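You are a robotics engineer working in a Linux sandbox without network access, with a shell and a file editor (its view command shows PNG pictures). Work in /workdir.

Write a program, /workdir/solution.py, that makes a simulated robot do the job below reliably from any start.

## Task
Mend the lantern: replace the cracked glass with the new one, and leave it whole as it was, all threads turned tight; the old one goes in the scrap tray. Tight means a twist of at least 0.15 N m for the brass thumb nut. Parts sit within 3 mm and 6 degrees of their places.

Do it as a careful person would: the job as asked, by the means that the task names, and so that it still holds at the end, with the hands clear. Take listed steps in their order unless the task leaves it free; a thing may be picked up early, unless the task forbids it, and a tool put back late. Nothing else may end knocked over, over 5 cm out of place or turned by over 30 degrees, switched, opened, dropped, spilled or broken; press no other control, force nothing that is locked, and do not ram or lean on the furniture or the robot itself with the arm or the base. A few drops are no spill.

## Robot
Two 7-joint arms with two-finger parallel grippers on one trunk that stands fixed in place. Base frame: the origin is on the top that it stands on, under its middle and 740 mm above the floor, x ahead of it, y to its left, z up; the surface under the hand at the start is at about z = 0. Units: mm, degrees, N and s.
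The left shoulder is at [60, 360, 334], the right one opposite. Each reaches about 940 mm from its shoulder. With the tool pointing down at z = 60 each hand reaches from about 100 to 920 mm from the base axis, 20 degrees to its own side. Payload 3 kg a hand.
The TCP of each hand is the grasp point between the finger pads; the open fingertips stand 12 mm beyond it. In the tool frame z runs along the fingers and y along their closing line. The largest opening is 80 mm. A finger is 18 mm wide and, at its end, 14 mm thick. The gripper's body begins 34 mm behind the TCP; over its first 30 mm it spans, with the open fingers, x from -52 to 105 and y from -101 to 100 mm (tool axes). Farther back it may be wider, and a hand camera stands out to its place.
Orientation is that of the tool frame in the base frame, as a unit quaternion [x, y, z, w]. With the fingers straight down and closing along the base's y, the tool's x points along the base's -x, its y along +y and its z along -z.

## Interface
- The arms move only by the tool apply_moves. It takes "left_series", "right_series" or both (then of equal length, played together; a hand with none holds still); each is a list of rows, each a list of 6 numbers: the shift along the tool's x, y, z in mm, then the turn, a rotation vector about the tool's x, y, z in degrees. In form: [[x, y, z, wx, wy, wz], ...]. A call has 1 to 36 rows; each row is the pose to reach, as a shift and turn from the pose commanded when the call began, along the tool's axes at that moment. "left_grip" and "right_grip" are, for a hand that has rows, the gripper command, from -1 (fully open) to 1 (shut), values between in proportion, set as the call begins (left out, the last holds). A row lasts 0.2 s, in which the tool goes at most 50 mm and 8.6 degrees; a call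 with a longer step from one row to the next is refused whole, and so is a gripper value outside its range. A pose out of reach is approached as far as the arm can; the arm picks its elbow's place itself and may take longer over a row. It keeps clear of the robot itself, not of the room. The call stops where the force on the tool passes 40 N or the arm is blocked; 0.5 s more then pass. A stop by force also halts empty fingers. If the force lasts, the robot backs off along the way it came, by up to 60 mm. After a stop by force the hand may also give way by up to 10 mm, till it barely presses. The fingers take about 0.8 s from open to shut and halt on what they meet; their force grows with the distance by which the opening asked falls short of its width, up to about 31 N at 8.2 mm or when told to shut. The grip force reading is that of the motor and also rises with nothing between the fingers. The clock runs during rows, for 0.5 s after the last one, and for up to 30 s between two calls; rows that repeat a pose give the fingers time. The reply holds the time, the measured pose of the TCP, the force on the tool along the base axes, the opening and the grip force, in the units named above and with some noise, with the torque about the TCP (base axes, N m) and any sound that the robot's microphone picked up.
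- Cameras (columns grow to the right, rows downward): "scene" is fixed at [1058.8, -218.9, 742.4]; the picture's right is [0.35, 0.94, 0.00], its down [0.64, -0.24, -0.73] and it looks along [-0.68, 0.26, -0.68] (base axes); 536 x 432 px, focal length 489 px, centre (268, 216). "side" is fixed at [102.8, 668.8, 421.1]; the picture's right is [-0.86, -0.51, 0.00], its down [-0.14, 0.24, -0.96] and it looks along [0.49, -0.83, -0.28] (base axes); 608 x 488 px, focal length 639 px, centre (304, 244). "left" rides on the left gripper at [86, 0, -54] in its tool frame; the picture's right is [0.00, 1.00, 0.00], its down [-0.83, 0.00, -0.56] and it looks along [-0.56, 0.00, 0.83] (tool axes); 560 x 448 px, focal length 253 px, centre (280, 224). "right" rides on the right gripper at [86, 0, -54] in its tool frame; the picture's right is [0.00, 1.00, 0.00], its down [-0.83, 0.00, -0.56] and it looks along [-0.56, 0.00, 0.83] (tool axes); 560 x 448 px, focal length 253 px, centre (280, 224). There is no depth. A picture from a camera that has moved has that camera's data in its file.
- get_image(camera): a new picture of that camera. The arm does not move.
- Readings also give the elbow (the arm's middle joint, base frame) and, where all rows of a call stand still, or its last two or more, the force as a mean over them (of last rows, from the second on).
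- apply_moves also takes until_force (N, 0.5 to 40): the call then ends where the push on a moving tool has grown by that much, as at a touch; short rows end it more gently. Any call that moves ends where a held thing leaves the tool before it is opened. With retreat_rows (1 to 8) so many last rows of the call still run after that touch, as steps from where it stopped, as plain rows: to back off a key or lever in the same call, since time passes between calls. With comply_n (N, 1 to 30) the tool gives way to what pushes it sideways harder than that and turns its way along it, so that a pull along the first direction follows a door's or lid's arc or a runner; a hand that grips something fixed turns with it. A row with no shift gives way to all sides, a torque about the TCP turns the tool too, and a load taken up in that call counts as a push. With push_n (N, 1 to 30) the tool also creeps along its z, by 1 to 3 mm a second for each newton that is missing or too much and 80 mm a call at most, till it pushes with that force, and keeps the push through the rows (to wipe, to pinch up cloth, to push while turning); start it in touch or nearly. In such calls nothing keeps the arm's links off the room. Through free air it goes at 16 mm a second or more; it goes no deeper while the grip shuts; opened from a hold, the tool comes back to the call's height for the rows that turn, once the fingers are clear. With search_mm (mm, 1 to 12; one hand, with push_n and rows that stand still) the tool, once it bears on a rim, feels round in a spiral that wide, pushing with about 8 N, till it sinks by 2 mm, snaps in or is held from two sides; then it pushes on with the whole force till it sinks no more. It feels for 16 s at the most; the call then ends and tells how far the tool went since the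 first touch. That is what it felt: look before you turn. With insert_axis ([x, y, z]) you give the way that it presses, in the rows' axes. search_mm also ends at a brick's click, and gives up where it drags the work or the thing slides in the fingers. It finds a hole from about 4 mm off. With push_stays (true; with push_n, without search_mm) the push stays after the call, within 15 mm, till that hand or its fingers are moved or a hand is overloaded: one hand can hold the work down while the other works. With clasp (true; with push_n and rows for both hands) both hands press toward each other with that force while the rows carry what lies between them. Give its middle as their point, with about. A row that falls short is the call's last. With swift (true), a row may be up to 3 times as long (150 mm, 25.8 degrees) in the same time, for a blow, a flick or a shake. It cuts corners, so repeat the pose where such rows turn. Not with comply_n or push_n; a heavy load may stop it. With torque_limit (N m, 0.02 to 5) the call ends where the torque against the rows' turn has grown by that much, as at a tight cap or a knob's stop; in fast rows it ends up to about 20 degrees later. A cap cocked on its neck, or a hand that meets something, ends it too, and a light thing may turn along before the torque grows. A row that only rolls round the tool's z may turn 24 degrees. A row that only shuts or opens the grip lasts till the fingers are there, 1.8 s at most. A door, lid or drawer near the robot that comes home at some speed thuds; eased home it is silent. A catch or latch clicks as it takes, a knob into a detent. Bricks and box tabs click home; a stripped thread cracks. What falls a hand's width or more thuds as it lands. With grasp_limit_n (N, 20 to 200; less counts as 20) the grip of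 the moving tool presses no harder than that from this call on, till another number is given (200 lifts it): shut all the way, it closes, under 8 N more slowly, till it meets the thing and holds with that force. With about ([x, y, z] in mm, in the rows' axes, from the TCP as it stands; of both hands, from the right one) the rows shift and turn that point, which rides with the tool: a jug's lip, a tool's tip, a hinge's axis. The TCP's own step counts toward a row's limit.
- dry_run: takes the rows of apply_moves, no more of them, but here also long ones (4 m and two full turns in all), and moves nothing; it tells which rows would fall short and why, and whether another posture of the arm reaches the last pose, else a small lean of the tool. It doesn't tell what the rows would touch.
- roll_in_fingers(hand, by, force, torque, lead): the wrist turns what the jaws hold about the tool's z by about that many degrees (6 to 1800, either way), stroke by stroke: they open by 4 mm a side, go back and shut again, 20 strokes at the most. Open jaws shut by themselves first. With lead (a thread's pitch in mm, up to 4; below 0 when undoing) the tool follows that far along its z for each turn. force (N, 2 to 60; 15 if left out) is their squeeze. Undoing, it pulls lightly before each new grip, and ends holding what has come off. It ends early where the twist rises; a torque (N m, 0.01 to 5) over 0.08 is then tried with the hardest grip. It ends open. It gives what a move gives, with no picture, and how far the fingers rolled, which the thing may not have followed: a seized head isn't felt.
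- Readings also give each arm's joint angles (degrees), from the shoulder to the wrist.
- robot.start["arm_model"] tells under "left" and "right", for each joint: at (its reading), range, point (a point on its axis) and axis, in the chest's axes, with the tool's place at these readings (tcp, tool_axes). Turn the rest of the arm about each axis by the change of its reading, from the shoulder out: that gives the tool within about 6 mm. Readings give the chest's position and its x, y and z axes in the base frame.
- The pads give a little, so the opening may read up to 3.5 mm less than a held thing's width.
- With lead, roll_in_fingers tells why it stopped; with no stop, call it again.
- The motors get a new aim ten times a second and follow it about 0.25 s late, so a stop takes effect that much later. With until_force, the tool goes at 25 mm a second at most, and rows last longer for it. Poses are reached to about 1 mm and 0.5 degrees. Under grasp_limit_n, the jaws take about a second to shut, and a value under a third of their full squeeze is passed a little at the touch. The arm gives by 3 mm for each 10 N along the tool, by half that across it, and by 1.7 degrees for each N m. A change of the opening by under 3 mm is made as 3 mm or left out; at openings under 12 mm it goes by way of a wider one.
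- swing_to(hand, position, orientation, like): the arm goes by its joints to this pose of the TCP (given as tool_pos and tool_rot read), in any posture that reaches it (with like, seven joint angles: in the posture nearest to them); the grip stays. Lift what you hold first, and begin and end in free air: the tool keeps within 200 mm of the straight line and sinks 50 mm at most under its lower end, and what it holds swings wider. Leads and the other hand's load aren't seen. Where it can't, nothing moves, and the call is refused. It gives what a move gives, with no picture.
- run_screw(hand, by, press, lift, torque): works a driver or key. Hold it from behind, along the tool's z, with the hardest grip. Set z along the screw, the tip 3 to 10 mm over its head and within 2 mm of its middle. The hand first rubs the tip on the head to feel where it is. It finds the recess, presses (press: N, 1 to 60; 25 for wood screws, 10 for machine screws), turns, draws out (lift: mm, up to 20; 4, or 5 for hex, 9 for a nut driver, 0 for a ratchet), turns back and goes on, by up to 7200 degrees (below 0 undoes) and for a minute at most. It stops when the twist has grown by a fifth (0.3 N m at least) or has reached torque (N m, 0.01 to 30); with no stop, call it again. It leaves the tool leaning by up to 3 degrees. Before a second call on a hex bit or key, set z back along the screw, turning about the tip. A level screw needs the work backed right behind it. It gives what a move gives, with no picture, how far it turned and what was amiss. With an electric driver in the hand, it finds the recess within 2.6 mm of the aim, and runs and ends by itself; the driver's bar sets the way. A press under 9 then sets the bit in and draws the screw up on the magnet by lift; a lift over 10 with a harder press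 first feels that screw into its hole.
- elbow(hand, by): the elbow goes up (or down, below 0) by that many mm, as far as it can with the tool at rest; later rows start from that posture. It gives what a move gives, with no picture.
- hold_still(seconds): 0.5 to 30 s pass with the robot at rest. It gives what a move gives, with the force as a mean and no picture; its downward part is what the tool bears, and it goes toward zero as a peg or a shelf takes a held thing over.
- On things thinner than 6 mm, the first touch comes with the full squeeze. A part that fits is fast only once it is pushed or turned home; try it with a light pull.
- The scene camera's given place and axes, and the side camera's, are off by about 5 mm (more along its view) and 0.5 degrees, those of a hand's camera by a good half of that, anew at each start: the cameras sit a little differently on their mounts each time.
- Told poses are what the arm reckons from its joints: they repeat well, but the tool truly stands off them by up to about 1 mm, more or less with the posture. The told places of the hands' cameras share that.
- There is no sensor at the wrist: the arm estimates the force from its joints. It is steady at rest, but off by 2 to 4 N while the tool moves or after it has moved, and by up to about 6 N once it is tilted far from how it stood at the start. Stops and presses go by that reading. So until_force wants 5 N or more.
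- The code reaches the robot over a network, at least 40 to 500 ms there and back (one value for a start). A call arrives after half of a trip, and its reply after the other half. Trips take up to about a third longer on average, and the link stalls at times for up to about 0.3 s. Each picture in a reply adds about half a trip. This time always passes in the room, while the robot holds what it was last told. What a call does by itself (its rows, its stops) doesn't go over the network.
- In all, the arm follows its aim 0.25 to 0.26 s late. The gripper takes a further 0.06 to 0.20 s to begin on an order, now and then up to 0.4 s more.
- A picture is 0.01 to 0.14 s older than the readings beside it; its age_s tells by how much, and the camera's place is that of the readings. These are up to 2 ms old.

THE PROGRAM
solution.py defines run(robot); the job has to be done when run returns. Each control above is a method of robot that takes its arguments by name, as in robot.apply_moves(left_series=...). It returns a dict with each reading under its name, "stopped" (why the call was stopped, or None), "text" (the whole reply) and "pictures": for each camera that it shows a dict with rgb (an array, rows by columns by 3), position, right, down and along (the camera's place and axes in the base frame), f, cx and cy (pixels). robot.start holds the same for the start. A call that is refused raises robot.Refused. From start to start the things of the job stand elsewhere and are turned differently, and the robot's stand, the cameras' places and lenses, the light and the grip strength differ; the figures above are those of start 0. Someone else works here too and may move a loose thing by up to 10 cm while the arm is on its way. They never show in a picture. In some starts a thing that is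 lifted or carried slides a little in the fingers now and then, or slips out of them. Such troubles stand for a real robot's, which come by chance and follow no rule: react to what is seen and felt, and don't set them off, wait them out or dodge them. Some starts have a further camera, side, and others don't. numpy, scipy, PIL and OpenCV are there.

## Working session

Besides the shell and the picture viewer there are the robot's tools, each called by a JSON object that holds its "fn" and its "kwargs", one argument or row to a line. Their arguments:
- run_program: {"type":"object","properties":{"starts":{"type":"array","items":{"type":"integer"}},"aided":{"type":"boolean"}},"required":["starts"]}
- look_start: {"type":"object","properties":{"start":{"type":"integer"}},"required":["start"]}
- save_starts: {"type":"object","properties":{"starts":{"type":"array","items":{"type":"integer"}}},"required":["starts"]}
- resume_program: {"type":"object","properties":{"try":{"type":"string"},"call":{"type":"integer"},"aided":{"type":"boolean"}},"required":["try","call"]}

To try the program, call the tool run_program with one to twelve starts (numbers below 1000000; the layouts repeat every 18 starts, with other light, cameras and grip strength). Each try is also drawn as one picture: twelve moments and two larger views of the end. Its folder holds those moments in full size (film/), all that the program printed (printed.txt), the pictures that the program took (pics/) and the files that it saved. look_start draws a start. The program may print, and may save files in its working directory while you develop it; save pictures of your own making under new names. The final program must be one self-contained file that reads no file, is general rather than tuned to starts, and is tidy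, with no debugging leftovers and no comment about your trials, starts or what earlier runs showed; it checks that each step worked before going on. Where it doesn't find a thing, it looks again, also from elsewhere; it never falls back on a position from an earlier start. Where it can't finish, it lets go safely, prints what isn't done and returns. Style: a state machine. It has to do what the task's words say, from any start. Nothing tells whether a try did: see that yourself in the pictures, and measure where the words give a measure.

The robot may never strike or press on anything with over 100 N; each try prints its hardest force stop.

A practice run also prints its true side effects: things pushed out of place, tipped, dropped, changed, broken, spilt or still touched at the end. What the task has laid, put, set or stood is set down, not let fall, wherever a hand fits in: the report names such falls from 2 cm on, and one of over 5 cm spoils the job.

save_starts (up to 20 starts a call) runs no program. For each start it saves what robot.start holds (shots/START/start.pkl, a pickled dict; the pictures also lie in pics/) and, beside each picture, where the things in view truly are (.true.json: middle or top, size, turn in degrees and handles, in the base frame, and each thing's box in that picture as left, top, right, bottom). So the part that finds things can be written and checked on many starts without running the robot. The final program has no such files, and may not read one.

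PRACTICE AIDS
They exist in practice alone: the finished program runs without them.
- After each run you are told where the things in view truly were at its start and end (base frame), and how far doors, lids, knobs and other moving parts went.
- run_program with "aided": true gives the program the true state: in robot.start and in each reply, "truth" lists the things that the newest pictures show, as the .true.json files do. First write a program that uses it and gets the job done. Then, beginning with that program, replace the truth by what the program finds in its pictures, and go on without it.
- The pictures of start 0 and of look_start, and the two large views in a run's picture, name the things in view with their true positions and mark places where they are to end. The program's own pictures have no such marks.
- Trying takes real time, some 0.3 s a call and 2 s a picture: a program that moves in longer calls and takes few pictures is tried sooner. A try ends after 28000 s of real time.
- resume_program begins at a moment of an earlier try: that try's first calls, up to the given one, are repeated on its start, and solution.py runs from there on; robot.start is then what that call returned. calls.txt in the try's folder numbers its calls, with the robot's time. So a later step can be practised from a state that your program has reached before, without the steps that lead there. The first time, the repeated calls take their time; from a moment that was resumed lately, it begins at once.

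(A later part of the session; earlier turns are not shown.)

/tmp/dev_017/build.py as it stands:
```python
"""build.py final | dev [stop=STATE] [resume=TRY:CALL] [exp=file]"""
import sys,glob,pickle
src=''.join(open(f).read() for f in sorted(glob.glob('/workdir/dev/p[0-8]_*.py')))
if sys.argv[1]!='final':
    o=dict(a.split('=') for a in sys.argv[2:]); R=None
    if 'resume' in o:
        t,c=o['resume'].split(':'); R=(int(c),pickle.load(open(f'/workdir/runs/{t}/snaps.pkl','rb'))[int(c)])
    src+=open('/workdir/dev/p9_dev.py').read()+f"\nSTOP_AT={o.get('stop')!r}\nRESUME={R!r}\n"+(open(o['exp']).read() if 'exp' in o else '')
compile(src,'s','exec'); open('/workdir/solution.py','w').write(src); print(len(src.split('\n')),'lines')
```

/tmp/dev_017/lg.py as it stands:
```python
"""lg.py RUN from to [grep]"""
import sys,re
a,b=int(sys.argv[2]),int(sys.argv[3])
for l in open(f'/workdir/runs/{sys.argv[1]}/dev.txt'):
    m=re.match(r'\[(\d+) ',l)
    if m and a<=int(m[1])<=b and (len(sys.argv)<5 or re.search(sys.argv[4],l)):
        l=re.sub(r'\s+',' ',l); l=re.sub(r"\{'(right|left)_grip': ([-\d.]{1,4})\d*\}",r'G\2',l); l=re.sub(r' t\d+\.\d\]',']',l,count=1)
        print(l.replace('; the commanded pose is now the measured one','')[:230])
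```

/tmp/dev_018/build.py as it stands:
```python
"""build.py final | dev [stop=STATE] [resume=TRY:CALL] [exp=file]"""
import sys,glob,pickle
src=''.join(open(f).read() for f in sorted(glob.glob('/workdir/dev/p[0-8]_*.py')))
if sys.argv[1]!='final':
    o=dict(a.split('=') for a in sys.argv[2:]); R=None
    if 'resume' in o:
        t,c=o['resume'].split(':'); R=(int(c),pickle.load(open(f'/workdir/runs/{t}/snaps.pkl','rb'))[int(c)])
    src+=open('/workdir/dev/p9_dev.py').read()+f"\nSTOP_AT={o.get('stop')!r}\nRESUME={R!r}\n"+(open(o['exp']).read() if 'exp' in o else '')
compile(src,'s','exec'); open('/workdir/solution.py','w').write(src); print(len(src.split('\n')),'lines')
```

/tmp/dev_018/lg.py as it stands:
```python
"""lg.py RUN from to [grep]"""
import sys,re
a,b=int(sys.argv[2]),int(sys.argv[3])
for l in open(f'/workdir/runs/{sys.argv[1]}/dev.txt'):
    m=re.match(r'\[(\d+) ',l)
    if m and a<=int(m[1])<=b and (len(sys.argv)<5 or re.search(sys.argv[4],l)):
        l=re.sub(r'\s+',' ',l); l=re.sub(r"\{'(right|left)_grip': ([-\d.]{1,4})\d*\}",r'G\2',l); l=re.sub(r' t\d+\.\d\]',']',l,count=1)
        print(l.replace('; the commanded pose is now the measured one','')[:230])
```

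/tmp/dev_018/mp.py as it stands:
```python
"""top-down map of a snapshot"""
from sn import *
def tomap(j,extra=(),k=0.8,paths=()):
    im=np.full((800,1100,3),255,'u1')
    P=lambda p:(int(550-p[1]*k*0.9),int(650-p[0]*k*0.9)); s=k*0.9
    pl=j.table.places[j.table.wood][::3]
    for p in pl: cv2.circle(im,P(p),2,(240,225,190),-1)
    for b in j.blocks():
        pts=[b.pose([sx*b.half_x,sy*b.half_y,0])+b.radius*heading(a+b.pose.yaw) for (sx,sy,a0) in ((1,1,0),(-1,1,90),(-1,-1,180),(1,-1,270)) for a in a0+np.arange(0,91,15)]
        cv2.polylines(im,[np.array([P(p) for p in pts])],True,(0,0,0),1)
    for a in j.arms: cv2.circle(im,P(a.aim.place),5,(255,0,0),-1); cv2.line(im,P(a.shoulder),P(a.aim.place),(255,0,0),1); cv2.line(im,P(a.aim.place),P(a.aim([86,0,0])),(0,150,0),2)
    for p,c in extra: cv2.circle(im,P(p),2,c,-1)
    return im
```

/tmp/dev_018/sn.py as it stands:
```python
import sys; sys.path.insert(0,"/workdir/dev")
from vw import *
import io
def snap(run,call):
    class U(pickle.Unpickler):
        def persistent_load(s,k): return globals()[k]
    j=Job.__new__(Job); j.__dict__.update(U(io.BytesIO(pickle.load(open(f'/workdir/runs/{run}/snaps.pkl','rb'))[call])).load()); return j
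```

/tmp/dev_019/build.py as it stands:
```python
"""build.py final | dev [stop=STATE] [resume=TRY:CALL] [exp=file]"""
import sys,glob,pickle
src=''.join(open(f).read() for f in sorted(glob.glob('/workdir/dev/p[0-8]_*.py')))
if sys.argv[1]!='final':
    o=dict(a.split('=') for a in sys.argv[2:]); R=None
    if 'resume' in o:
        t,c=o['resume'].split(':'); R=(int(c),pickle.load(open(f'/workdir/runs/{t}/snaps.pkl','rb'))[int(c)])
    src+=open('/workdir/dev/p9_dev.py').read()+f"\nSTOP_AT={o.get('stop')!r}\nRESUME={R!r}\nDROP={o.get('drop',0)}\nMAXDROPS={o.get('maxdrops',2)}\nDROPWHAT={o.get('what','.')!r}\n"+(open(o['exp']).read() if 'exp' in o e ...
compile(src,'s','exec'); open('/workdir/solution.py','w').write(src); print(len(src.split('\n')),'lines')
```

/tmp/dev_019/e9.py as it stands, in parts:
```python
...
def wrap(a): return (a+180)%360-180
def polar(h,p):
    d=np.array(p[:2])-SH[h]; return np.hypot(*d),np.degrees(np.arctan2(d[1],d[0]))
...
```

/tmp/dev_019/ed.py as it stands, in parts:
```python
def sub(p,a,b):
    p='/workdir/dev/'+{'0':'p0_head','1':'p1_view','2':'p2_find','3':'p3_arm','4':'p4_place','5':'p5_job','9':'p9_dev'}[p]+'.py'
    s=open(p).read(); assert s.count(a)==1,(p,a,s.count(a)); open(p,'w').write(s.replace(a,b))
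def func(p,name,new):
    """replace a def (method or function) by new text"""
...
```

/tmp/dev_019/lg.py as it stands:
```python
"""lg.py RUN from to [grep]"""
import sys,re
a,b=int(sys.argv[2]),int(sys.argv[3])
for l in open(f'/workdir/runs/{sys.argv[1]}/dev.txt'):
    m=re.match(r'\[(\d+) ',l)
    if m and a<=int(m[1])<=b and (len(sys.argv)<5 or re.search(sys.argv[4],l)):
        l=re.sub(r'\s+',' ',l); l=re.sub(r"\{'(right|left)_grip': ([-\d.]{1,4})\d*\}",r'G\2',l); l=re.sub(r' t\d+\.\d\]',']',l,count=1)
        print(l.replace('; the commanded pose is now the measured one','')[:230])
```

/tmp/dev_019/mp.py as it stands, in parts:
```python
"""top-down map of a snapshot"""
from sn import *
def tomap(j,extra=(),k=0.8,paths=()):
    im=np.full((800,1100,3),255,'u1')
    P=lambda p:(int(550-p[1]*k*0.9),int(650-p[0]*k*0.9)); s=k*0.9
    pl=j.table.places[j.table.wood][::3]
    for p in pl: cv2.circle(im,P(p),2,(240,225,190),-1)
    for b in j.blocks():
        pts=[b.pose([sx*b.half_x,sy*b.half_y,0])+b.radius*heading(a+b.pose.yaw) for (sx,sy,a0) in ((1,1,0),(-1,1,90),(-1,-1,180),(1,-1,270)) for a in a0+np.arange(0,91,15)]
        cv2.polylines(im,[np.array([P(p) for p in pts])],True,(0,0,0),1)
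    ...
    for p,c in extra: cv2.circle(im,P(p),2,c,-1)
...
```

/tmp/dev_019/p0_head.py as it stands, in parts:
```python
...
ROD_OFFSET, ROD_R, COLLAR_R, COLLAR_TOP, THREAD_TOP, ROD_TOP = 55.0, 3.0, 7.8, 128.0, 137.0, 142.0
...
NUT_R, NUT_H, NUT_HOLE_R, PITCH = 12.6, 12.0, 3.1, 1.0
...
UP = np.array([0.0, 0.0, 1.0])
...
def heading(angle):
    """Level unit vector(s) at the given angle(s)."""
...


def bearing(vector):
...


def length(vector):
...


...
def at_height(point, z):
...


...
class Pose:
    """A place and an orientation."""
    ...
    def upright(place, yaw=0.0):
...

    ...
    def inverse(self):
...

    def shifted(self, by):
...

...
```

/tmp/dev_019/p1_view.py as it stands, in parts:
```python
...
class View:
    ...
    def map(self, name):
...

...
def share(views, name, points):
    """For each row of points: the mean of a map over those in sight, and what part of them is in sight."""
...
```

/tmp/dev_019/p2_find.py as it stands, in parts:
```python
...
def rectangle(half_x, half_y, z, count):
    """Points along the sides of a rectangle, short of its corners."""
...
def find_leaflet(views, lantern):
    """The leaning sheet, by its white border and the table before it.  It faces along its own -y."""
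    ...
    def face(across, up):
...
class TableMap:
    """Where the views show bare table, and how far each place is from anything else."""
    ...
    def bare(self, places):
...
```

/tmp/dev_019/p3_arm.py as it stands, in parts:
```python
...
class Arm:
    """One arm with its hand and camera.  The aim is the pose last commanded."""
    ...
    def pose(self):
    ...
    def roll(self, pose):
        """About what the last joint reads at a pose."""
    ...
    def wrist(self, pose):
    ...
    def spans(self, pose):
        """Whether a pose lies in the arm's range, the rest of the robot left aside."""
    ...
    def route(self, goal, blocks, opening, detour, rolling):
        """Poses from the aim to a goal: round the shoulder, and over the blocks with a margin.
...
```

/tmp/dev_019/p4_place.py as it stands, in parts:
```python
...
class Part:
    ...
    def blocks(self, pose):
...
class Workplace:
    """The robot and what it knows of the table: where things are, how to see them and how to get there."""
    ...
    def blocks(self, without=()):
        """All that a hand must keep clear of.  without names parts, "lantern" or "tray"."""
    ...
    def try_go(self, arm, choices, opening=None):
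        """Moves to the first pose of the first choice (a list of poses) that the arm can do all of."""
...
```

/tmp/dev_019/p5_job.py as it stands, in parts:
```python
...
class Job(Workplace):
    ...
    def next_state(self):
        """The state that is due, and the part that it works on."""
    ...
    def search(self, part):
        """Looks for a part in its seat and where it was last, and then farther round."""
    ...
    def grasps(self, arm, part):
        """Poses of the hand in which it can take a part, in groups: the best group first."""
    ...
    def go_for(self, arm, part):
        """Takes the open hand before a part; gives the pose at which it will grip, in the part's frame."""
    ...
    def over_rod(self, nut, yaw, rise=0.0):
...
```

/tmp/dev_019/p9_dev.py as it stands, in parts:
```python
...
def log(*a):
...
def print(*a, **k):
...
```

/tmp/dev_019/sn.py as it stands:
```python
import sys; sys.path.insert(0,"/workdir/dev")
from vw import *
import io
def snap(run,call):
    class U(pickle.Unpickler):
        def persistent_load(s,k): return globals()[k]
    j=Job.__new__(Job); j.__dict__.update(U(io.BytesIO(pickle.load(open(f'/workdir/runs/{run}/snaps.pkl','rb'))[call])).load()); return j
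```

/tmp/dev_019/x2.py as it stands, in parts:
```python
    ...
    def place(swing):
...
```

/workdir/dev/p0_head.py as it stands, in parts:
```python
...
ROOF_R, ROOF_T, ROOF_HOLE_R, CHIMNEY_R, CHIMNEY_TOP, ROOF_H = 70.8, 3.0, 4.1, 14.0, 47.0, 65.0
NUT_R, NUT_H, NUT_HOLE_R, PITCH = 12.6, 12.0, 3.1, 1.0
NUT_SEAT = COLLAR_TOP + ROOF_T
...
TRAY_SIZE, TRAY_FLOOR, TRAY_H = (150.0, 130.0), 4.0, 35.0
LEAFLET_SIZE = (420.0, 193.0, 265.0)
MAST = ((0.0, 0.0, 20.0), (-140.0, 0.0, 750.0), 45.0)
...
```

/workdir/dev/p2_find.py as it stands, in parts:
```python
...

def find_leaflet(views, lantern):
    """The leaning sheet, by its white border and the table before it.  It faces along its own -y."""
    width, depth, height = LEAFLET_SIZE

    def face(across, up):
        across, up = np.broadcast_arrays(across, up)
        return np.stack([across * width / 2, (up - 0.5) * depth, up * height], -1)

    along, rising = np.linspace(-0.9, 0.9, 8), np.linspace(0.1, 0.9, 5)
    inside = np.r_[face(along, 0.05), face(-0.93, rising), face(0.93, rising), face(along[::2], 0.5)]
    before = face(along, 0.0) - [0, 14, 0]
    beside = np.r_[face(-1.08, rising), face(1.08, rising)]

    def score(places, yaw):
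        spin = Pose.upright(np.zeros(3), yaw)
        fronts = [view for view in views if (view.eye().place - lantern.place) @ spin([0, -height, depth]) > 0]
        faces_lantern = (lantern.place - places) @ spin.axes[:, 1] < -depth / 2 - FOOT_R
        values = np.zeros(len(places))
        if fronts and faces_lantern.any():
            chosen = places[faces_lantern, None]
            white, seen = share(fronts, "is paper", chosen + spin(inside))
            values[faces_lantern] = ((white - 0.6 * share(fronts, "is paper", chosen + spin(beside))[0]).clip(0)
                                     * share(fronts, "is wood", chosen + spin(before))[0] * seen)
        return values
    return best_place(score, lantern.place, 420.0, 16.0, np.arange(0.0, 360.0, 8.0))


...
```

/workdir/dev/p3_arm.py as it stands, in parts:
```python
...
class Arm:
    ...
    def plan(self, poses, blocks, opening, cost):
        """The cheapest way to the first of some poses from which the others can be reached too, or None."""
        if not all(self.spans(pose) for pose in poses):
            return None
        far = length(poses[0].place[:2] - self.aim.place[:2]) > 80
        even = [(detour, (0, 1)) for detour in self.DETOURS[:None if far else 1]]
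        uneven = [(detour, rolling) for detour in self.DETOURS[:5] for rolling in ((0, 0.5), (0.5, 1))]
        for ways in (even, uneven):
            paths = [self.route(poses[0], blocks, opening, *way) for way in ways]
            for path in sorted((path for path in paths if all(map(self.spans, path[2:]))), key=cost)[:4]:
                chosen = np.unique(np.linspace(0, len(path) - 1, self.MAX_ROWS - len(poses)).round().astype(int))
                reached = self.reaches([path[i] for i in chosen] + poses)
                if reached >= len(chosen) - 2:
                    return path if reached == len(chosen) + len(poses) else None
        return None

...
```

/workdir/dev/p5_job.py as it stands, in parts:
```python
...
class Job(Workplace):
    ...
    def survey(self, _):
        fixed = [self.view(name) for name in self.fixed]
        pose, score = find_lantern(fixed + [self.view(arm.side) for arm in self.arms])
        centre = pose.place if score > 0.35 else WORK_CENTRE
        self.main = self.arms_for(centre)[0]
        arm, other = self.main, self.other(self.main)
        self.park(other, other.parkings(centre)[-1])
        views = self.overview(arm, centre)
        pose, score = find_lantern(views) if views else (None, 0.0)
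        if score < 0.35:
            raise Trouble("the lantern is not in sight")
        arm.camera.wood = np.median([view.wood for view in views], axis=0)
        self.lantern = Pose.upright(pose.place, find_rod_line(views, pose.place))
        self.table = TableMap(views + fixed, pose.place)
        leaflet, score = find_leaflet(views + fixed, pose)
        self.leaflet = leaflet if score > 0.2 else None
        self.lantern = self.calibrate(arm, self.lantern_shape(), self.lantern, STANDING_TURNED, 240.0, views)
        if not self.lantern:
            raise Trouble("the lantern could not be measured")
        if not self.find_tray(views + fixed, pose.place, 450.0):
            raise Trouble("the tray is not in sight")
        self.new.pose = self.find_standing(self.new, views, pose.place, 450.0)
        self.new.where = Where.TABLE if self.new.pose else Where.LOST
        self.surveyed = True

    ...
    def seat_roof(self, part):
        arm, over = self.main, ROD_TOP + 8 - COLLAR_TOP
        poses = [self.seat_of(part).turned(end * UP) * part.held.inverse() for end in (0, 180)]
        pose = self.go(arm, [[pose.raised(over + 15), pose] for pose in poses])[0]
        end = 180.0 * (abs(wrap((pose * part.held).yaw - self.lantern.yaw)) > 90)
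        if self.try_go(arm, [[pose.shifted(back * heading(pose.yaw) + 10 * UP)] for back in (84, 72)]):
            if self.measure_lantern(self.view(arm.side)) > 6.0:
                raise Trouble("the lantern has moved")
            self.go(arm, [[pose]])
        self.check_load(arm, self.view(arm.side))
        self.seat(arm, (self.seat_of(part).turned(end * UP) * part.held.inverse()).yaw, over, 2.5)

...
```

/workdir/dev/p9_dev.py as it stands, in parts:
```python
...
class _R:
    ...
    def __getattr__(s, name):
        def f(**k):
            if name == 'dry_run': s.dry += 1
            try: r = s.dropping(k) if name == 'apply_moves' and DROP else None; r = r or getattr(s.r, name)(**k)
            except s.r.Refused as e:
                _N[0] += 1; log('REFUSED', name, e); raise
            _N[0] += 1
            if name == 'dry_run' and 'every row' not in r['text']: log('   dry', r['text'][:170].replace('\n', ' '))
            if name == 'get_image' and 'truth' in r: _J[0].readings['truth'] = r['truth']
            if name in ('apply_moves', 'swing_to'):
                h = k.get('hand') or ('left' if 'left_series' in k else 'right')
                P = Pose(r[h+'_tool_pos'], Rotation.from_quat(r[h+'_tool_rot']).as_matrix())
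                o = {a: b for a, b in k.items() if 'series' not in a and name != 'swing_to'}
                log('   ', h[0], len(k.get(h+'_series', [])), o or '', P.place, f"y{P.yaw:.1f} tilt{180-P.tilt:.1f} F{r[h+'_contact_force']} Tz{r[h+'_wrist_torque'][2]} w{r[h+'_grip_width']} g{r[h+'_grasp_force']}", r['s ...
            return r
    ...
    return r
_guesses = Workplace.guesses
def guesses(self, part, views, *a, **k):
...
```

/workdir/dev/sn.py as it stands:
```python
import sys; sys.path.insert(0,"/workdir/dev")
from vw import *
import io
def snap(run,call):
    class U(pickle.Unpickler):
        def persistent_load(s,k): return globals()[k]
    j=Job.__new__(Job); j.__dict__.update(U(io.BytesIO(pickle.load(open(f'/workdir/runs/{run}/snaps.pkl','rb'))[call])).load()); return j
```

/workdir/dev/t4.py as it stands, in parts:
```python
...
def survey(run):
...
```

View /tmp/m.png

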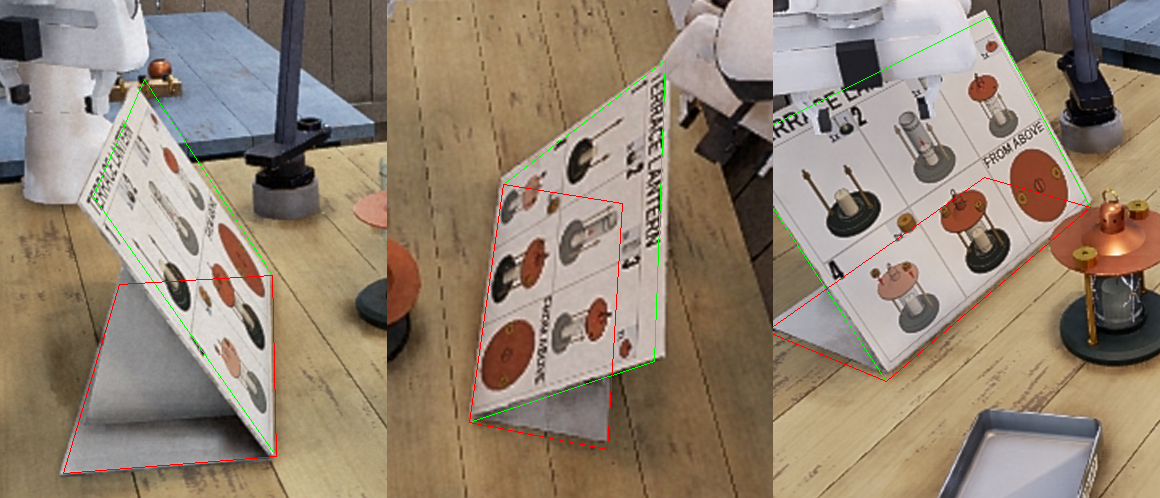

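```bash
cd /workdir/dev; cat ed.py; cat > /tmp/e.py <<'EOF'
import sys; sys.path.insert(0,'/workdir/dev')
from ed import *
sub('0','LEAFLET_SIZE = (420.0, 193.0, 265.0)','LEAFLET_SIZE = (420.0, 148.0, 265.0)')
sub('0','NUT_R, NUT_H, NUT_HOLE_R, PITCH = 12.6, 12.0, 3.1, 1.0','NUT_R, NUT_H, NUT_HOLE_R = 12.6, 12.0, 3.1')
sub('2','def find_leaflet(views, lantern):\n    """The leaning sheet, by its white border and the table before it.','def find_leaflet(views, lantern, table):\n    """The leaning sheet, by its white border and the table before it but not under it.')
sub('2',"    beside = np.r_[face(-1.08, rising), face(1.08, rising)]\n","    beside = np.r_[face(-1.08, rising), face(1.08, rising)]\n    under = rectangle(width / 2 - 12, depth / 2 - 12, 0, 8)\n")
sub('2',"""* share(fronts, "is wood", chosen + spin(before))[0] * seen)""","""* share(fronts, "is wood", chosen + spin(before))[0] * seen
                                     * (1 - table.bare(chosen + spin(under)).mean(-1)) ** 2)""")
sub('2',"420.0, 16.0, np.arange(0.0, 360.0, 8.0))","420.0, 12.0, np.arange(0.0, 360.0, 5.0))")
sub('4',"find_leaflet(views + fixed, pose)" ,"find_leaflet(views + fixed, pose, self.table)") if 0 else sub('5',"find_leaflet(views + fixed, pose)" ,"find_leaflet(views + fixed, pose, self.table)")
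EOF
python3 /tmp/e.py; cat > /tmp/a.py <<'EOF'
import sys; sys.path.insert(0,'/workdir/dev')
from t4 import *
rng=np.random.default_rng(0)
for run in sorted(glob.glob('/workdir/runs/019*'))+['017_start16']:
    run=run.split('/')[-1]; fixed,ov,T=survey(run); out=[]
    tp=Pose.upright(at_height(T['leaflet']['centre'],0),T['leaflet']['yaw'])*Pose((0,-22.5,0))
    for k in range(4):
        L=Pose.upright(at_height(T['lantern roof']['centre']+rng.uniform(-8,8,3),0)); t=time.time(); V=ov+fixed[:1+k%2]; table=TableMap(V,L.place)
        p,s=find_leaflet(V,L,table); out.append(f"{tp.inverse()(p.place)[:2].round()} {wrap(p.yaw-tp.yaw):.0f} s{s:.2f}")
    print(run,*out,f'{time.time()-t:.1f}s')
EOF
python3 /tmp/a.py
```

```text
def sub(p,a,b):
    p='/workdir/dev/'+{'0':'p0_head','1':'p1_view','2':'p2_find','3':'p3_arm','4':'p4_place','5':'p5_job','9':'p9_dev'}[p]+'.py'
    s=open(p).read(); assert s.count(a)==1,(p,a,s.count(a)); open(p,'w').write(s.replace(a,b))
def func(p,name,new):
    """replace a def (method or function) by new text"""
    import re
    p='/workdir/dev/'+{'0':'p0_head','1':'p1_view','2':'p2_find','3':'p3_arm','4':'p4_place','5':'p5_job','9':'p9_dev'}[p]+'.py'
    L=open(p).read().split('\n'); I=[i for i,l in enumerate(L) if re.match(r'\s*def '+name+r'\(',l)]; assert len(I)==1,(name,I)
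    i=I[0]; ind=len(L[i])-len(L[i].lstrip()); k=i+1
    while k<len(L) and (not L[k].strip() or len(L[k])-len(L[k].lstrip())>ind): k+=1
    while not L[k-1].strip(): k-=1
    if new.strip(): L[i:k]=new.strip('\n').split('\n')
    else: L[i:k+1]=[]
    open(p,'w').write('\n'.join(L))
019_start0 [ 4. -4.] 0 s0.80 [ 4. -3.] 0 s0.66 [-10.  -4.] -1 s0.81 [ 4. -3.] 0 s0.66 1.4s
019_start1 [-11.  -8.] 0 s0.71 [-2. -5.] 0 s0.59 [-8. -6.] -1 s0.67 [-10.  -5.] 0 s0.60 1.3s
019_start11 [ 2. -0.] -1 s0.80 [ 3. -1.] -1 s0.79 [ 1. -1.] -1 s0.82 [ 0. -1.] -1 s0.80 1.4s
019_start13 [ 5. -1.] 1 s0.91 [ 3. -1.] 1 s0.77 [ 6. -1.] 1 s0.90 [ 4. -1.] 1 s0.78 1.4s
019_start2 [-10.  -3.] -0 s0.64 [ 2. -3.] -0 s0.64 [-1. -1.] -0 s0.64 [-3. -1.] -0 s0.64 1.4s
019_start3 [-2. -3.] 0 s0.85 [-0. -4.] 0 s0.81 [-1. -3.] 0 s0.85 [ 2. -5.] 0 s0.80 1.3s
019_start4 [-8. -1.] -0 s0.79 [-7. -1.] -0 s0.68 [-6. -1.] -0 s0.79 [-7. -3.] -0 s0.69 1.3s
019_start5 [-7.  0.] -1 s0.76 [-5. -1.] 0 s0.60 [-4. -2.] -1 s0.79 [-9.  1.] -1 s0.60 1.1s
019_start7 [ 3. -3.] 0 s0.86 [-9. -1.] 0 s0.77 [ 2. -2.] 0 s0.85 [-3. -0.] 0 s0.76 1.0s
019_start8 [ 4. -2.] 0 s0.79 [-1. -2.] 0 s0.72 [ 4. -1.] 0 s0.78 [-2. -1.] 0 s0.71 1.1s
017_start16 [-7. -4.] -1 s0.83 [ 4. -4.] -1 s0.76 [-6. -4.] -1 s0.83 [ 9. -3.] -1 s0.77 1.1s
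```

```bash
cd /workdir/dev; cat > /tmp/e.py <<'EOF'
import sys; sys.path.insert(0,'/workdir/dev')
from ed import *
sub('9',"""            if name == 'dry_run' and 'every row' not in r['text']: log('   dry', r['text'][:170].replace('\\n', ' '))\n""","""            if name == 'dry_run': s.text = r['text']\n""")
sub('9',"_guesses = Workplace.guesses","""_reaches = Arm.reaches
def reaches(self, poses):
    n = _reaches(self, poses)
    if n < len(poses):
        m = re.search(r'\\(row \\d+: (.*?);', self.robot.text); p = poses[n]
        log('   dry', self.side[0], f"{n}/{len(poses)} at {p.place.round()} y{wrap(p.yaw):.0f} roll{self.roll(p):.0f} to {poses[-1].place.round()} y{wrap(poses[-1].yaw):.0f}", m and m[1].replace('the arm would meet', ''))
    return n
Arm.reaches = reaches
_guesses = Workplace.guesses""")
EOF
python3 /tmp/e.py; cat > x4.py <<'EOF'

def experiment(j):
    j.leaflet = Pose.upright((470, 137, 0), -149) * Pose((0, -22.5, 0))
    j.MAX_TROUBLES = 2
    j.run()
EOF
cd ..; python3 dev/build.py dev resume=019_start7:256 exp=dev/x4.py stop=TIGHTEN; python3 dev/lg.py 019_start0 420 446 | cut -c1-220;  python3 dev/lg.py 019_start2 456 482 | cut -c1-220
```

```text
2018 lines
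[420] r 1 G1.0 [289.6 79.3 38.5] y-27.4 tilt0.4 F[-0.2, -1.6, -0.3] Tz0.0 w27.4 g31.1 
[421] r 4 {'until_force': 12.0} [289.3 79.9 54.5] y-27.4 tilt0.4 F[-1.0, -1.2, -3.5] Tz-0.04 w27.4 g31.1 
[422] fit ROOF [72] [288.6 80.3 16.2] y-215.5 t0.1 d[-0.5 -0.7 0.2] s0.90 ok tern roof [289.0, 80.0, 49.0] y144.0 t0 
[422] STATE SEAT_ROOF roof dry 18 real 965 cpu 12 
[424] r 16 [391.7 -36.8 203.9] y-34.1 tilt0.7 F[-0.2, -1.3, -1.3] Tz-0.12 w27.4 g31.0 
[426] r 7 [461.2 -83.6 213.7] y-34.1 tilt0.7 F[0.7, -1.7, -2.4] Tz-0.07 w27.4 g31.0 
[427] fit LANTERN [73] [390.1 -36. 0. ] y-216.3 t0.0 d[-0.2 -0.3 0. ] s0.83 BAD tern foot [390.0, -36.0, 71.0] y138.0 t0 
[427] best_fit 8 of 17 
[427] fit LANTERN [73] [390.1 -36.1 0. ] y-228.2 t0.0 d[3.8 3.6 0. ] s1.00 BAD tern foot [390.0, -36.0, 71.0] y138.0 t0 
[427] PRINT SEAT_ROOF: the lantern is not where it was 
[428] r 3 {'until_force': 15.0} [461.8 -84. 223.7] y-34.1 tilt0.7 F[-0.3, -0.6, -2.4] Tz-0.04 w27.4 g30.9 
[428] STATE PUT_ASIDE roof dry 20 real 979 cpu 12 
[430] r 27 [319.1 144.8 63.8] y47.8 tilt0.1 F[-0.3, -1.1, -2.1] Tz-0.05 w27.4 g30.8 
[431] fit ROOF [74] [318.7 143.9 25.2] y-140.3 t0.2 d[ 0.4 -0.5 -0.3] s0.95 ok tern roof [319.0, 144.0, 58.0] y-141.0 t0 
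[432] r 2 [318.9 146.2 64.3] y47.8 tilt0.1 F[0.2, -1.5, -2.1] Tz-0.04 w27.4 g30.9 
[433] r 6 {'until_force': 7.0} [318.6 145.7 48.1] y47.8 tilt0.1 F[0.0, -1.0, -1.6] Tz-0.07 w27.4 g31.0 
[434] r 14 {'until_force': 6.0} [319.1 146. 38.2] y47.6 tilt0.2 F[0.0, -1.3, -1.0] Tz0.04 w27.4 g30.8 stopped in row 12 (right hand): the force on the tool changed by as much as was asked; the commanded pose now lies on 
[435] r 1 G-0.1 [319.1 146. 38.2] y47.8 tilt0.2 F[0.0, -1.3, 0.1] Tz0.02 w47.5 g0.1 
[436] r 9 [318.5 145.2 125.7] y47.8 tilt0.2 F[-0.6, -1.4, -0.1] Tz-0.02 w47.5 g0.0 
[437] fit ROOF [75] [318.7 145. 0. ] y-140.3 t0.0 d[-0.1 -0.1 0. ] s0.99 ok tern roof [318.0, 145.0, 33.0] y-141.0 t0 
[437] STATE LOOK_AGAIN None dry 21 real 1004 cpu 13 
[439] r 20 G-1.0 [ 303.8 -121.4 448.7] y44.6 tilt0.3 F[0.4, -0.4, -0.4] Tz0.1 w79.9 g0.1 
[442] r 14 G-1.0 [291.6 32.9 449.9] y-35.4 tilt0.3 F[0.2, -1.2, -0.2] Tz-0.07 w79.9 g0.1 
[445] r 24 G-1.0 [ 457.4 -136.1 449.8] y-235.4 tilt0.5 F[0.0, -2.1, 0.3] Tz-0.07 w79.9 g0.1 
[446] fit LANTERN [76, 77, 78] [390.6 -36.3 0. ] y-222.6 t0.0 d[ 0.2 -0.6 0. ] s0.99 ok tern foot [390.0, -36.0, 71.0] y138.0 t0 
[446] STATE PICK_UP roof dry 24 real 1020 cpu 13 
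[456] guesses nut [80, 81, 82] ['[543.6 73.2 10.3] t19 s1.00'] thumb nut [390.0, 230.0, 6.0] y-67.0 t0 | thumb nut [543.0, 73.0, 6.0] y-178.0 t0 
[456] guesses nut [80, 81, 82] ['[544.2 73.7 6. ] t0 s1.00'] thumb nut [390.0, 230.0, 6.0] y-67.0 t0 | thumb nut [543.0, 73.0, 6.0] y-178.0 t0 
[456] best_fit 0 of 3 
[456] fit NUT [80, 81, 82] [543.6 73.5 -0.5] y0.0 t0.0 d[ 0.4 0.5 -0.9] s0.93 ok thumb nut [390.0, 230.0, 6.0] y-67.0 t0 | thumb nut [543.0, 73.0, 6.0] y-178.0 t0 
[456] PRINT noted nut TABLE [543.6 73.5 6. ] tilt 0 axis 0 thumb nut [390.0, 230.0, 6.0] y-67.0 t0 | thumb nut [543.0, 73.0, 6.0] y-178.0 t0 
[456] STATE PICK_UP nut dry 28 real 957 cpu 14 
[458] r 36 G-0.1 [558. 95.4 138.9] y-123.1 tilt20.0 F[1.8, 0.1, 0.7] Tz-0.02 w43.9 g0.1 
[459] r 3 G-0.1 [557.5 94.6 88.3] y-123.2 tilt20.1 F[2.1, -0.5, 1.7] Tz-0.05 w43.9 g0.1 
[460] fit NUT [83] [543.4 73.4 0. ] y0.0 t0.0 d[-0.1 -0.1 0. ] s0.99 ok thumb nut [390.0, 230.0, 6.0] y-67.0 t0 | thumb nut [543.0, 73.0, 6.0] y-178.0 t0 
[461] r 2 [557.7 95.6 87.2] y-123.2 tilt20.1 F[2.5, 0.5, 0.5] Tz-0.05 w43.9 g0.1 
[462] r 2 [557.3 94.3 88.1] y-122.8 tilt19.9 F[1.7, 1.7, 1.0] Tz-0.03 w43.9 g0.2 
[463] r 2 [557.6 95.1 88.9] y-123.2 tilt20.0 F[2.6, -0.7, 1.5] Tz-0.05 w43.9 g0.0 
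[464] r 16 {'until_force': 7.0} [543.5 73.5 18. ] y-123.2 tilt20.0 F[1.6, 0.6, 2.5] Tz-0.12 w43.9 g0.0 
[465] fit NUT [84] [543.2 72.8 0. ] y0.0 t0.0 d[-0.2 -0.6 0. ] s0.91 ok thumb nut [390.0, 230.0, 6.0] y-67.0 t0 | thumb nut [543.0, 73.0, 6.0] y-178.0 t0 
[466] r 2 [543.3 72.7 17.5] y-123.2 tilt20.0 F[2.1, 0.8, 2.1] Tz-0.09 w43.9 g0.0 
[467] r 1 G1.0 [543.3 72.8 17.5] y-123.2 tilt20.0 F[2.3, 0.7, 2.1] Tz-0.09 w23.5 g41.2 
[468] r 4 {'until_force': 12.0} [542.8 72.4 33.6] y-123.2 tilt20.0 F[1.7, 0.2, 0.6] Tz-0.11 w23.5 g40.9 
[469] fit NUT [85] [543. 72.3 16. ] y-123.2 t0.0 d[ 0.3 -0.1 -0.1] s0.96 ok thumb nut [390.0, 230.0, 6.0] y-67.0 t0 | thumb nut [543.0, 73.0, 22.0] y-178.0 t0 
[469] STATE PUT_ASIDE nut dry 29 real 980 cpu 14 
[471] r 9 [499.4 181.3 42.8] y-129.0 tilt20.0 F[3.0, 0.4, -0.1] Tz-0.14 w23.5 g41.5 
[472] fit NUT [86] [499.8 181.2 25.3] y-129.0 t0.5 d[0.2 0. 0.1] s0.92 ok thumb nut [390.0, 230.0, 6.0] y-67.0 t0 | thumb nut [499.0, 182.0, 31.0] y176.0 t0 
[473] r 2 [499.1 181.6 43.3] y-129.0 tilt19.6 F[3.3, 2.5, -0.6] Tz-0.15 w23.5 g41.1 
[474] r 6 {'until_force': 7.0} [499.2 181.2 27.2] y-129.1 tilt19.6 F[2.5, 0.6, 1.3] Tz-0.04 w23.5 g40.9 
[475] r 14 {'until_force': 6.0} [499.2 181.9 17.3] y-129.1 tilt19.6 F[1.0, -0.1, 1.4] Tz-0.03 w23.5 g41.0 stopped in row 12 (right hand): the force on the tool changed by as much as was asked; the commanded pose now lies
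[476] r 1 G-0.0 [499.3 181.9 17.3] y-129.1 tilt19.6 F[1.2, -0.2, 1.3] Tz-0.03 w43.5 g0.3 
[477] r 6 [510.7 195.8 71.2] y-129.1 tilt19.6 F[1.9, 0.5, 0.2] Tz-0.1 w43.5 g0.0 
[478] fit NUT [87] [499.9 181.8 0. ] y-129.1 t0.0 d[ 0.3 -0.1 0. ] s0.99 ok thumb nut [390.0, 230.0, 6.0] y-67.0 t0 | thumb nut [499.0, 182.0, 6.0] y176.0 t0 
[478] STATE PICK_UP nut dry 30 real 1000 cpu 16 
[478] PRINT PICK_UP: the right arm finds no way 
[479] r 1 G-0.3 [510.8 195.8 71. ] y-129.1 tilt19.6 F[1.9, 0.5, 0.2] Tz-0.1 w53.7 g0.0 
[480] r 3 {'until_force': 15.0} [513.4 199. 80.5] y-129.0 tilt19.6 F[2.0, 0.3, 0.7] Tz-0.08 w53.7 g0.0 
[480] STATE PICK_UP nut dry 30 real 1004 cpu 17 
[482] r 25 G-0.1 [500.3 182.6 90.2] y81.1 tilt0.4 F[2.0, 0.4, -0.1] Tz0.14 w43.5 g0.1 
```

{"fn": "resume_program", "kwargs": {
  "try": "019_start7",
  "call": 256,
  "aided": true
}}

```text
start 7: the program ran to its end; ended at 248 s after 23 calls; force stops 0; side effects: none; picture: runs/020_start7/film.png
truly, at the start (base frame, mm): glass middle [23.0, 198.0, 55.0], turned -44.0 degrees; lantern roof middle [247.0, 318.0, 161.0], turned -135.0 degrees; brass thumb nut middle [286.0, 357.0, 137.0], turned -135.0 degrees; brass thumb nut middle [209.0, 279.0, 137.0], turned -135.0 degrees; cracked glass middle [247.0, 318.0, 73.0], turned -135.0 degrees; lantern scrap top [337.0, 510.0, 4.0], turned -150.0 degrees; leaflet middle [470.0, 137.0, 133.0], turned -149.0 degrees; scrap tray middle [337.0, 510.0, 18.0], turned -150.0 degrees; lantern foot middle [247.0, 318.0, 71.0], turned -135.0 degrees
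truly, at the end (base frame, mm): glass middle [23.0, 198.0, 55.0], turned -44.0 degrees; lantern roof middle [249.0, 320.0, 161.0], turned -134.0 degrees; brass thumb nut middle [201.0, -51.0, 6.0], turned 28.0 degrees; brass thumb nut middle [211.0, 280.0, 137.0], turned -133.0 degrees; cracked glass middle [249.0, 320.0, 73.0], turned -134.0 degrees; lantern scrap top [337.0, 510.0, 4.0], turned -150.0 degrees; leaflet middle [470.0, 137.0, 133.0], turned -149.0 degrees; lantern foot middle [249.0, 320.0, 71.0], turned -134.0 degrees; scrap tray middle [337.0, 510.0, 18.0], turned -150.0 degrees
UNSCREW: the right arm finds no way
UNSCREW: the right arm finds no way
Not done: the cracked glass is not in its place; the new glass is not in its place; the nut is not tight; the nut is not tight.
```

```bash
cd /workdir; python3 dev/lg.py 020_start7 0 1000 | cut -c1-170; grep -n "over_rod\|ranges" dev/p5_job.py | head -5; python3 dev/lg.py 019_start7 132 145 | cut -c1-150
```

```text
[256] STATE PUT_ASIDE nut dry 0 real 0 cpu 1 
[258] r 36 [203.4 -28. 236.5] y45.2 tilt0.5 F[0.6, 1.0, -1.1] Tz0.19 w22.5 g41.3 
[259] r 16 [200.9 -50.8 35.8] y5.4 tilt0.4 F[1.6, -0.3, -0.5] Tz0.06 w22.5 g41.3 
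[260] fit NUT [0] [200.4 -50.8 19.9] y5.4 t0.3 d[-0.1 0.5 -1.8] s1.00 ok thumb nut [201.0, -51.0, 26.0] y27.0 t1 | thumb nut [211.0, 280.0, 137.0] y-133.0 t0 
[261] r 2 [200.8 -50.8 33.1] y5.4 tilt0.4 F[1.1, 0.4, 0.3] Tz0.16 w22.5 g41.3 
[262] r 3 {'until_force': 7.0} [200.5 -50.7 25.9] y5.5 tilt0.4 F[1.5, -1.6, -0.6] Tz0.32 w22.5 g41.0 
[263] r 15 {'until_force': 6.0} [200.7 -50.9 16.2] y5.5 tilt0.4 F[0.5, -0.2, 0.7] Tz0.32 w22.5 g41.1 stopped in row 11 (right hand): the force on the tool changed by as m
[264] r 1 G-0.0 [200.7 -50.9 16.1] y5.5 tilt0.4 F[0.6, 0.0, 0.5] Tz0.32 w43.5 g0.0 
[265] r 6 [200.8 -51.2 73. ] y5.5 tilt0.4 F[1.0, 0.4, -1.0] Tz-0.03 w43.5 g0.0 
[266] fit NUT [1] [200.6 -50.4 0. ] y5.5 t0.0 d[0.5 0.5 0. ] s0.97 ok thumb nut [201.0, -51.0, 6.0] y28.0 t0 | thumb nut [211.0, 280.0, 137.0] y-133.0 t0 
[266] STATE UNSCREW nut dry 1 real 41 cpu 2 
[267] l 2 [542. 227.9 699.6] y-15.2 tilt0.3 F[2.2, 0.8, 1.1] Tz0.06 w80.0 g0.1 
[268] l 0 [501.9 125.6 700.1] y-28.2 tilt0.2 F[0.3, 3.0, -0.3] Tz0.15 w80.0 g0.0 
[269] l 2 [502. 125.8 700.1] y-28.1 tilt0.2 F[0.1, 3.1, -0.3] Tz0.16 w80.0 g0.1 
[270] l 0 [336.4 689.1 400.1] y49.8 tilt0.0 F[0.6, 1.3, 0.8] Tz0.15 w80.0 g0.0 
[270] PRINT UNSCREW: the right arm finds no way 
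[271] r 1 G-0.3 [200.8 -51.1 72.9] y5.5 tilt0.4 F[1.1, 0.4, -0.5] Tz0.15 w53.5 g0.1 
[272] r 3 {'until_force': 15.0} [200.8 -51.2 83.6] y5.5 tilt0.4 F[1.2, 0.1, -1.6] Tz0.04 w53.5 g0.1 
[272] STATE UNSCREW nut dry 1 real 60 cpu 7 
[273] l 2 [336.4 689.1 400.1] y49.7 tilt0.0 F[0.6, 1.2, 0.8] Tz0.16 w80.0 g0.1 
[274] l 0 [502.1 125.7 700.5] y-27.7 tilt0.2 F[1.3, 1.8, 0.7] Tz0.28 w80.0 g0.0 
[275] l 2 [502.3 125.9 700.3] y-27.7 tilt0.2 F[1.4, 1.9, 0.8] Tz0.28 w80.0 g0.1 
[276] l 0 [335.8 689.6 399.7] y49.9 tilt0.2 F[1.3, 0.2, 0.4] Tz0.4 w80.0 g0.0 
[276] PRINT UNSCREW: the right arm finds no way 
[277] r 1 G-0.5 [200.8 -51.4 83.3] y5.5 tilt0.4 F[1.7, -0.6, -0.8] Tz0.0 w63.4 g0.1 
[278] r 3 {'until_force': 15.0} [200.9 -51.5 93.6] y5.5 tilt0.4 F[1.7, -0.3, -0.8] Tz-0.18 w63.4 g0.1 
[278] STATE UNSCREW nut dry 1 real 80 cpu 12 
[279] r 21 {'until_force': 15.0} [200.3 -51.6 193.4] y5.5 tilt0.4 F[0.9, 0.3, -0.6] Tz-0.12 w63.4 g0.0 
[279] PRINT Not done: the cracked glass is not in its place; the new glass is not in its place; the nut is not tight; the nut is not tight. 
358:    def over_rod(self, nut, yaw, rise=0.0):
361:    def go_over_rod(self, nut, rise, opening=None):
367:        yaws = [yaw for yaw in middle + np.arange(-self.STROKE, self.STROKE + 1, 5) if arm.spans(self.over_rod(nut, yaw))]
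368:        ranges = [(low, high) for low in yaws[::2] for high in yaws[::-2] if high - low >= 25]
369:        ranges.sort(key=lambda ends: ends[0] - ends[1])
[132] fit LANTERN [6, 7, 8, 4, 5] [247.4 318.1 0. ] y44.9 t0.0 d[4.9 8.1 0. ] s0.91 ok [ 1.7 3.5 1.3 0.1 -0.1 -0. ] tern foot [247.0, 318.0, 71.0] y-1
[132] guesses new glass [4, 5] ['[ 22.9 197.6 55. ] t0 s0.30', '[403.9 234.1 55. ] t0 s0.26', '[306.4 177.3 55. ] t0 s0.23'] glass [23.0, 198.0, 55.0]
[132] fit GLASS [4, 5] [ 22.6 197.4 0. ] y0.0 t0.0 d[-0.2 -0.3 0. ] s0.80 ok glass [23.0, 198.0, 55.0] y-44.0 t0 | ked glass [247.0, 318.0, 73.0] y-13
[132] STATE UNSCREW nut dry 113 real 89 cpu 4 
[134] r 29 G0.05 [286.2 356.6 211. ] y-170.1 tilt0.2 F[0.1, -1.8, -0.3] Tz0.06 w38.2 g0.2 
[135] fit LANTERN [9] [247.5 318.2 0. ] y45.2 t0.0 d[0.1 0.1 0. ] s0.89 ok tern foot [247.0, 318.0, 71.0] y-135.0 t0 
[136] r 11 [286.4 357.4 176.8] y-99.8 tilt0.2 F[1.2, -0.1, 0.4] Tz0.24 w38.2 g0.0 
[137] r 2 [286.4 357.4 176.9] y-100.0 tilt0.2 F[1.1, -0.1, 0.4] Tz0.23 w38.2 g0.1 
[138] r 2 [285.5 356.9 176.1] y-100.5 tilt0.5 F[0.4, 0.0, 0.8] Tz0.09 w38.2 g0.1 
[139] fit LANTERN [10] [247. 317.6 0. ] y45.2 t0.0 d[-0.5 -0.6 0. ] s1.00 ok tern foot [247.0, 318.0, 71.0] y-135.0 t0 
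[140] r 4 [285.4 357.9 175.9] y-170.2 tilt0.6 F[1.0, -0.1, 0.4] Tz0.2 w38.2 g0.0 
[141] fit NUT [10, 11] [286.4 357.4 131.9] y45.3 t0.0 d[0.2 0.1 0.9] s0.95 ok thumb nut [286.0, 357.0, 137.0] y-135.0 t0 | thumb nut [209.0, 279.0, 13
[142] r 2 [286.9 356.5 165.6] y-170.2 tilt0.4 F[0.2, -0.9, 1.1] Tz0.05 w38.2 g0.1 
[143] r 2 [286.5 357.3 165.7] y-170.2 tilt0.5 F[-0.1, 0.4, -0.2] Tz0.01 w38.2 g0.1 
[144] r 5 {'until_force': 7.0} [286.1 357.3 151.8] y-170.2 tilt0.5 F[0.2, 0.0, 0.8] Tz0.17 w38.2 g0.0 
[145] r 1 G1.0 [286.2 357.3 151.9] y-170.2 tilt0.3 F[0.6, -0.3, 1.4] Tz0.17 w23.1 g40.8 
```

```bash
cd /workdir; cat > /tmp/a.py <<'EOF'
import sys; sys.path.insert(0,'/workdir/dev')
from mp import *
j=snap('020_start7',266); arm=j.main; nut=j.nuts[1]; print(arm.aim.place,arm.aim.yaw,arm.roll_range,arm.roll(arm.aim))
middle=float(bearing(j.lantern.place-j.lantern(nut.seat))); print(middle)
print([(y,round(arm.roll(j.over_rod(nut,y))),arm.spans(j.over_rod(nut,y))) for y in middle+np.arange(-35,36,10)])
g=j.over_rod(nut,middle-35,60)
for d in arm.DETOURS:
    p=arm.route(g,j.blocks(),38,d,(0,1)); print(d,len(p),[ (q.place.round(),round(length(arm.wrist(q)-arm.shoulder)),round(arm.polar(q.place)[0])) for q in p if not arm.spans(q)][:3], max(q.place[2] for q in p))
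j=snap('019_start2',478); arm=j.main; part=[n for n in j.nuts if length(n.pose.place[:2]-[499,182])<10][0]; print(arm.aim.place,arm.aim.yaw,arm.roll(arm.aim))
EOF
python3 /tmp/a.py
```

```text
[200.9 -51.2  73.2] 5.501012872040263 [-209.0, 119.0] 59.96368938181496
46.451147852525125
[(np.float64(11.451147852525125), 65, np.True_), (np.float64(21.451147852525125), 55, np.True_), (np.float64(31.451147852525125), 45, np.True_), (np.float64(41.451147852525125), 35, np.True_), (np.float64(51.451147852525125), 25, np.True_), (np.float64(61.451147852525125), 15, np.True_), (np.float64(71.45114785252512), 5, np.True_), (np.float64(81.45114785252512), -5, np.True_)]
(0, 0) 17 [(array([201., -51., 119.]), 251, 339), (array([201., -51., 165.]), 254, 339), (array([201., -51., 212.]), 265, 339)] 211.5
(-90, 0) 25 [(array([201., -51., 119.]), 251, 339), (array([201., -51., 165.]), 254, 339), (array([201., -51., 212.]), 265, 339)] 211.5
(90, 0) 25 [(array([201., -51., 119.]), 251, 339), (array([201., -51., 165.]), 254, 339), (array([201., -51., 212.]), 265, 339)] 211.5
(0, -90) 26 [(array([201., -51., 119.]), 251, 339), (array([201., -51., 165.]), 254, 339), (array([201., -51., 212.]), 265, 339)] 248.39363902994435
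(0, 90) 22 [(array([201., -51., 119.]), 251, 339), (array([201., -51., 165.]), 254, 339), (array([201., -51., 212.]), 265, 339)] 211.5
(-180, 0) 32 [(array([201., -51., 119.]), 251, 339), (array([201., -51., 165.]), 254, 339), (array([201., -51., 212.]), 265, 339)] 211.5
(0, -180) 41 [(array([201., -51., 119.]), 251, 339), (array([201., -51., 165.]), 254, 339), (array([201., -51., 212.]), 265, 339)] 285.5744493569226
(0, 180) 29 [(array([201., -51., 119.]), 251, 339), (array([201., -51., 165.]), 254, 339), (array([201., -51., 212.]), 265, 339)] 211.5
[511.5 196.6  71. ] -129.05491064807043 -179.98501019512696
```

```bash
cd /workdir; cat >> dev/sn.py <<'EOF'
class Stop(Exception): pass
def offline(j):
    """dry runs always succeed; the first move raises Stop(path)"""
    for a in j.arms:
        a.reaches=lambda poses:len(poses)
        def play(poses,*x,a=a,**k): raise Stop(a.side,poses)
        a.play=play; a.park=lambda p,a=a:setattr(a,'parked',p)
EOF
cat > /tmp/a.py <<'EOF'
import sys; sys.path.insert(0,'/workdir/dev')
from mp import *
j=snap('019_start2',478); offline(j); arm=j.main; part=[n for n in j.nuts if length(n.pose.place[:2]-[499,182])<10][0]
print(j.next_state(), [(n.pose.place,n.where) for n in j.nuts], j.new.pose.place)
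part=j.next_state()[1]
go=j.go
def g(arm,ch,op):
    print(len(ch),[(c[0].place,round(c[0].yaw),round(arm.roll(c[0]))) for c in ch[:3]]); return go(arm,ch,op)
j.go=g
try: j.go_for(arm,part)
except (Stop,Trouble) as e: print(repr(e)[:100])
print([ (round(arm.polar(part.pose.place)[0]),round(length(arm.wrist(p)-arm.shoulder))) for p in j.grasps(arm,part)[1][:2]])
EOF
python3 /tmp/a.py
```

```text
(<State.PICK_UP: 'pick_up'>, <vw.Part object at 0x7f36a64ed940>) [(array([499.9, 181.8,   0. ]), <Where.TABLE: 2>), (array([391.2, 230.4,   0. ]), <Where.TABLE: 2>)] [464.2 -34.7   0. ]
8 [(array([499.9, 181.8,  90. ]), 81, -30), (array([499.9, 181.8,  90. ]), -264, -45), (array([499.9, 181.8,  90. ]), -249, -60)]
Trouble('the right arm finds no way')
[(698, 620), (698, 620)]
```

```bash
cd /workdir/dev; tail -2 ../runs/020_start7/calls.txt | cut -c1-150; cat > /tmp/e.py <<'EOF'
import sys; sys.path.insert(0,'/workdir/dev')
from ed import *
func('3','spans','''
    def spans(self, pose, slack=0.0):
        """Whether a pose lies in the arm's range, the rest of the robot left aside.  Poses on the way get some slack."""
        return (self.polar(pose.place)[0] > 270 - 3 * slack
                and 265 - 3 * slack < length(self.wrist(pose) - self.shoulder) < 700 + slack
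                and self.roll_range[0] + 3 < self.roll(pose) < self.roll_range[1] - 3)
''')
sub('3',"for path in sorted((path for path in paths if all(map(self.spans, path[2:]))), key=cost)[:4]:","for path in sorted((path for path in paths if all(self.spans(pose, 15.0) for pose in path[2:])), key=cost)[:4]:")
sub('5',"""        if self.try_go(arm, [[pose.shifted(back * heading(pose.yaw) + 10 * UP)] for back in (84, 72)]):
""","""        collar = ROD_OFFSET * abs(heading(pose.yaw) @ heading(self.lantern.yaw))
        if self.try_go(arm, [[pose.shifted((ahead - collar) * heading(pose.yaw) + 10 * UP)] for ahead in (84, 72)]):
""")
EOF
python3 /tmp/e.py; cat > x4.py <<'EOF'

def experiment(j):
    j.MAX_TROUBLES = 2
    j.run()
EOF
cd ..; python3 dev/build.py dev resume=020_start7:266 exp=dev/x4.py stop=TIGHTEN
```

```text
278 243.4 s apply_moves
279 248.2 s apply_moves
2019 lines
```

{"fn": "resume_program", "kwargs": {
  "try": "020_start7",
  "call": 266,
  "aided": true
}}

```text
start 7: the program ran to its end; ended at 1053 s after 776 calls; force stops 0; side effects: none; picture: runs/021_start7/film.png
truly, at the start (base frame, mm): glass middle [23.0, 198.0, 55.0], turned -44.0 degrees; lantern roof middle [247.0, 318.0, 161.0], turned -135.0 degrees; brass thumb nut middle [286.0, 357.0, 137.0], turned -135.0 degrees; brass thumb nut middle [209.0, 279.0, 137.0], turned -135.0 degrees; cracked glass middle [247.0, 318.0, 73.0], turned -135.0 degrees; lantern scrap top [337.0, 510.0, 4.0], turned -150.0 degrees; leaflet middle [470.0, 137.0, 133.0], turned -149.0 degrees; scrap tray middle [337.0, 510.0, 18.0], turned -150.0 degrees; lantern foot middle [247.0, 318.0, 71.0], turned -135.0 degrees
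truly, at the end (base frame, mm): 
PUT_ASIDE: the nut left the fingers
Not done: the cracked glass is not in its place; the new glass is not in its place; the roof is not in its place; the nut is not tight; the nut is not tight.
```

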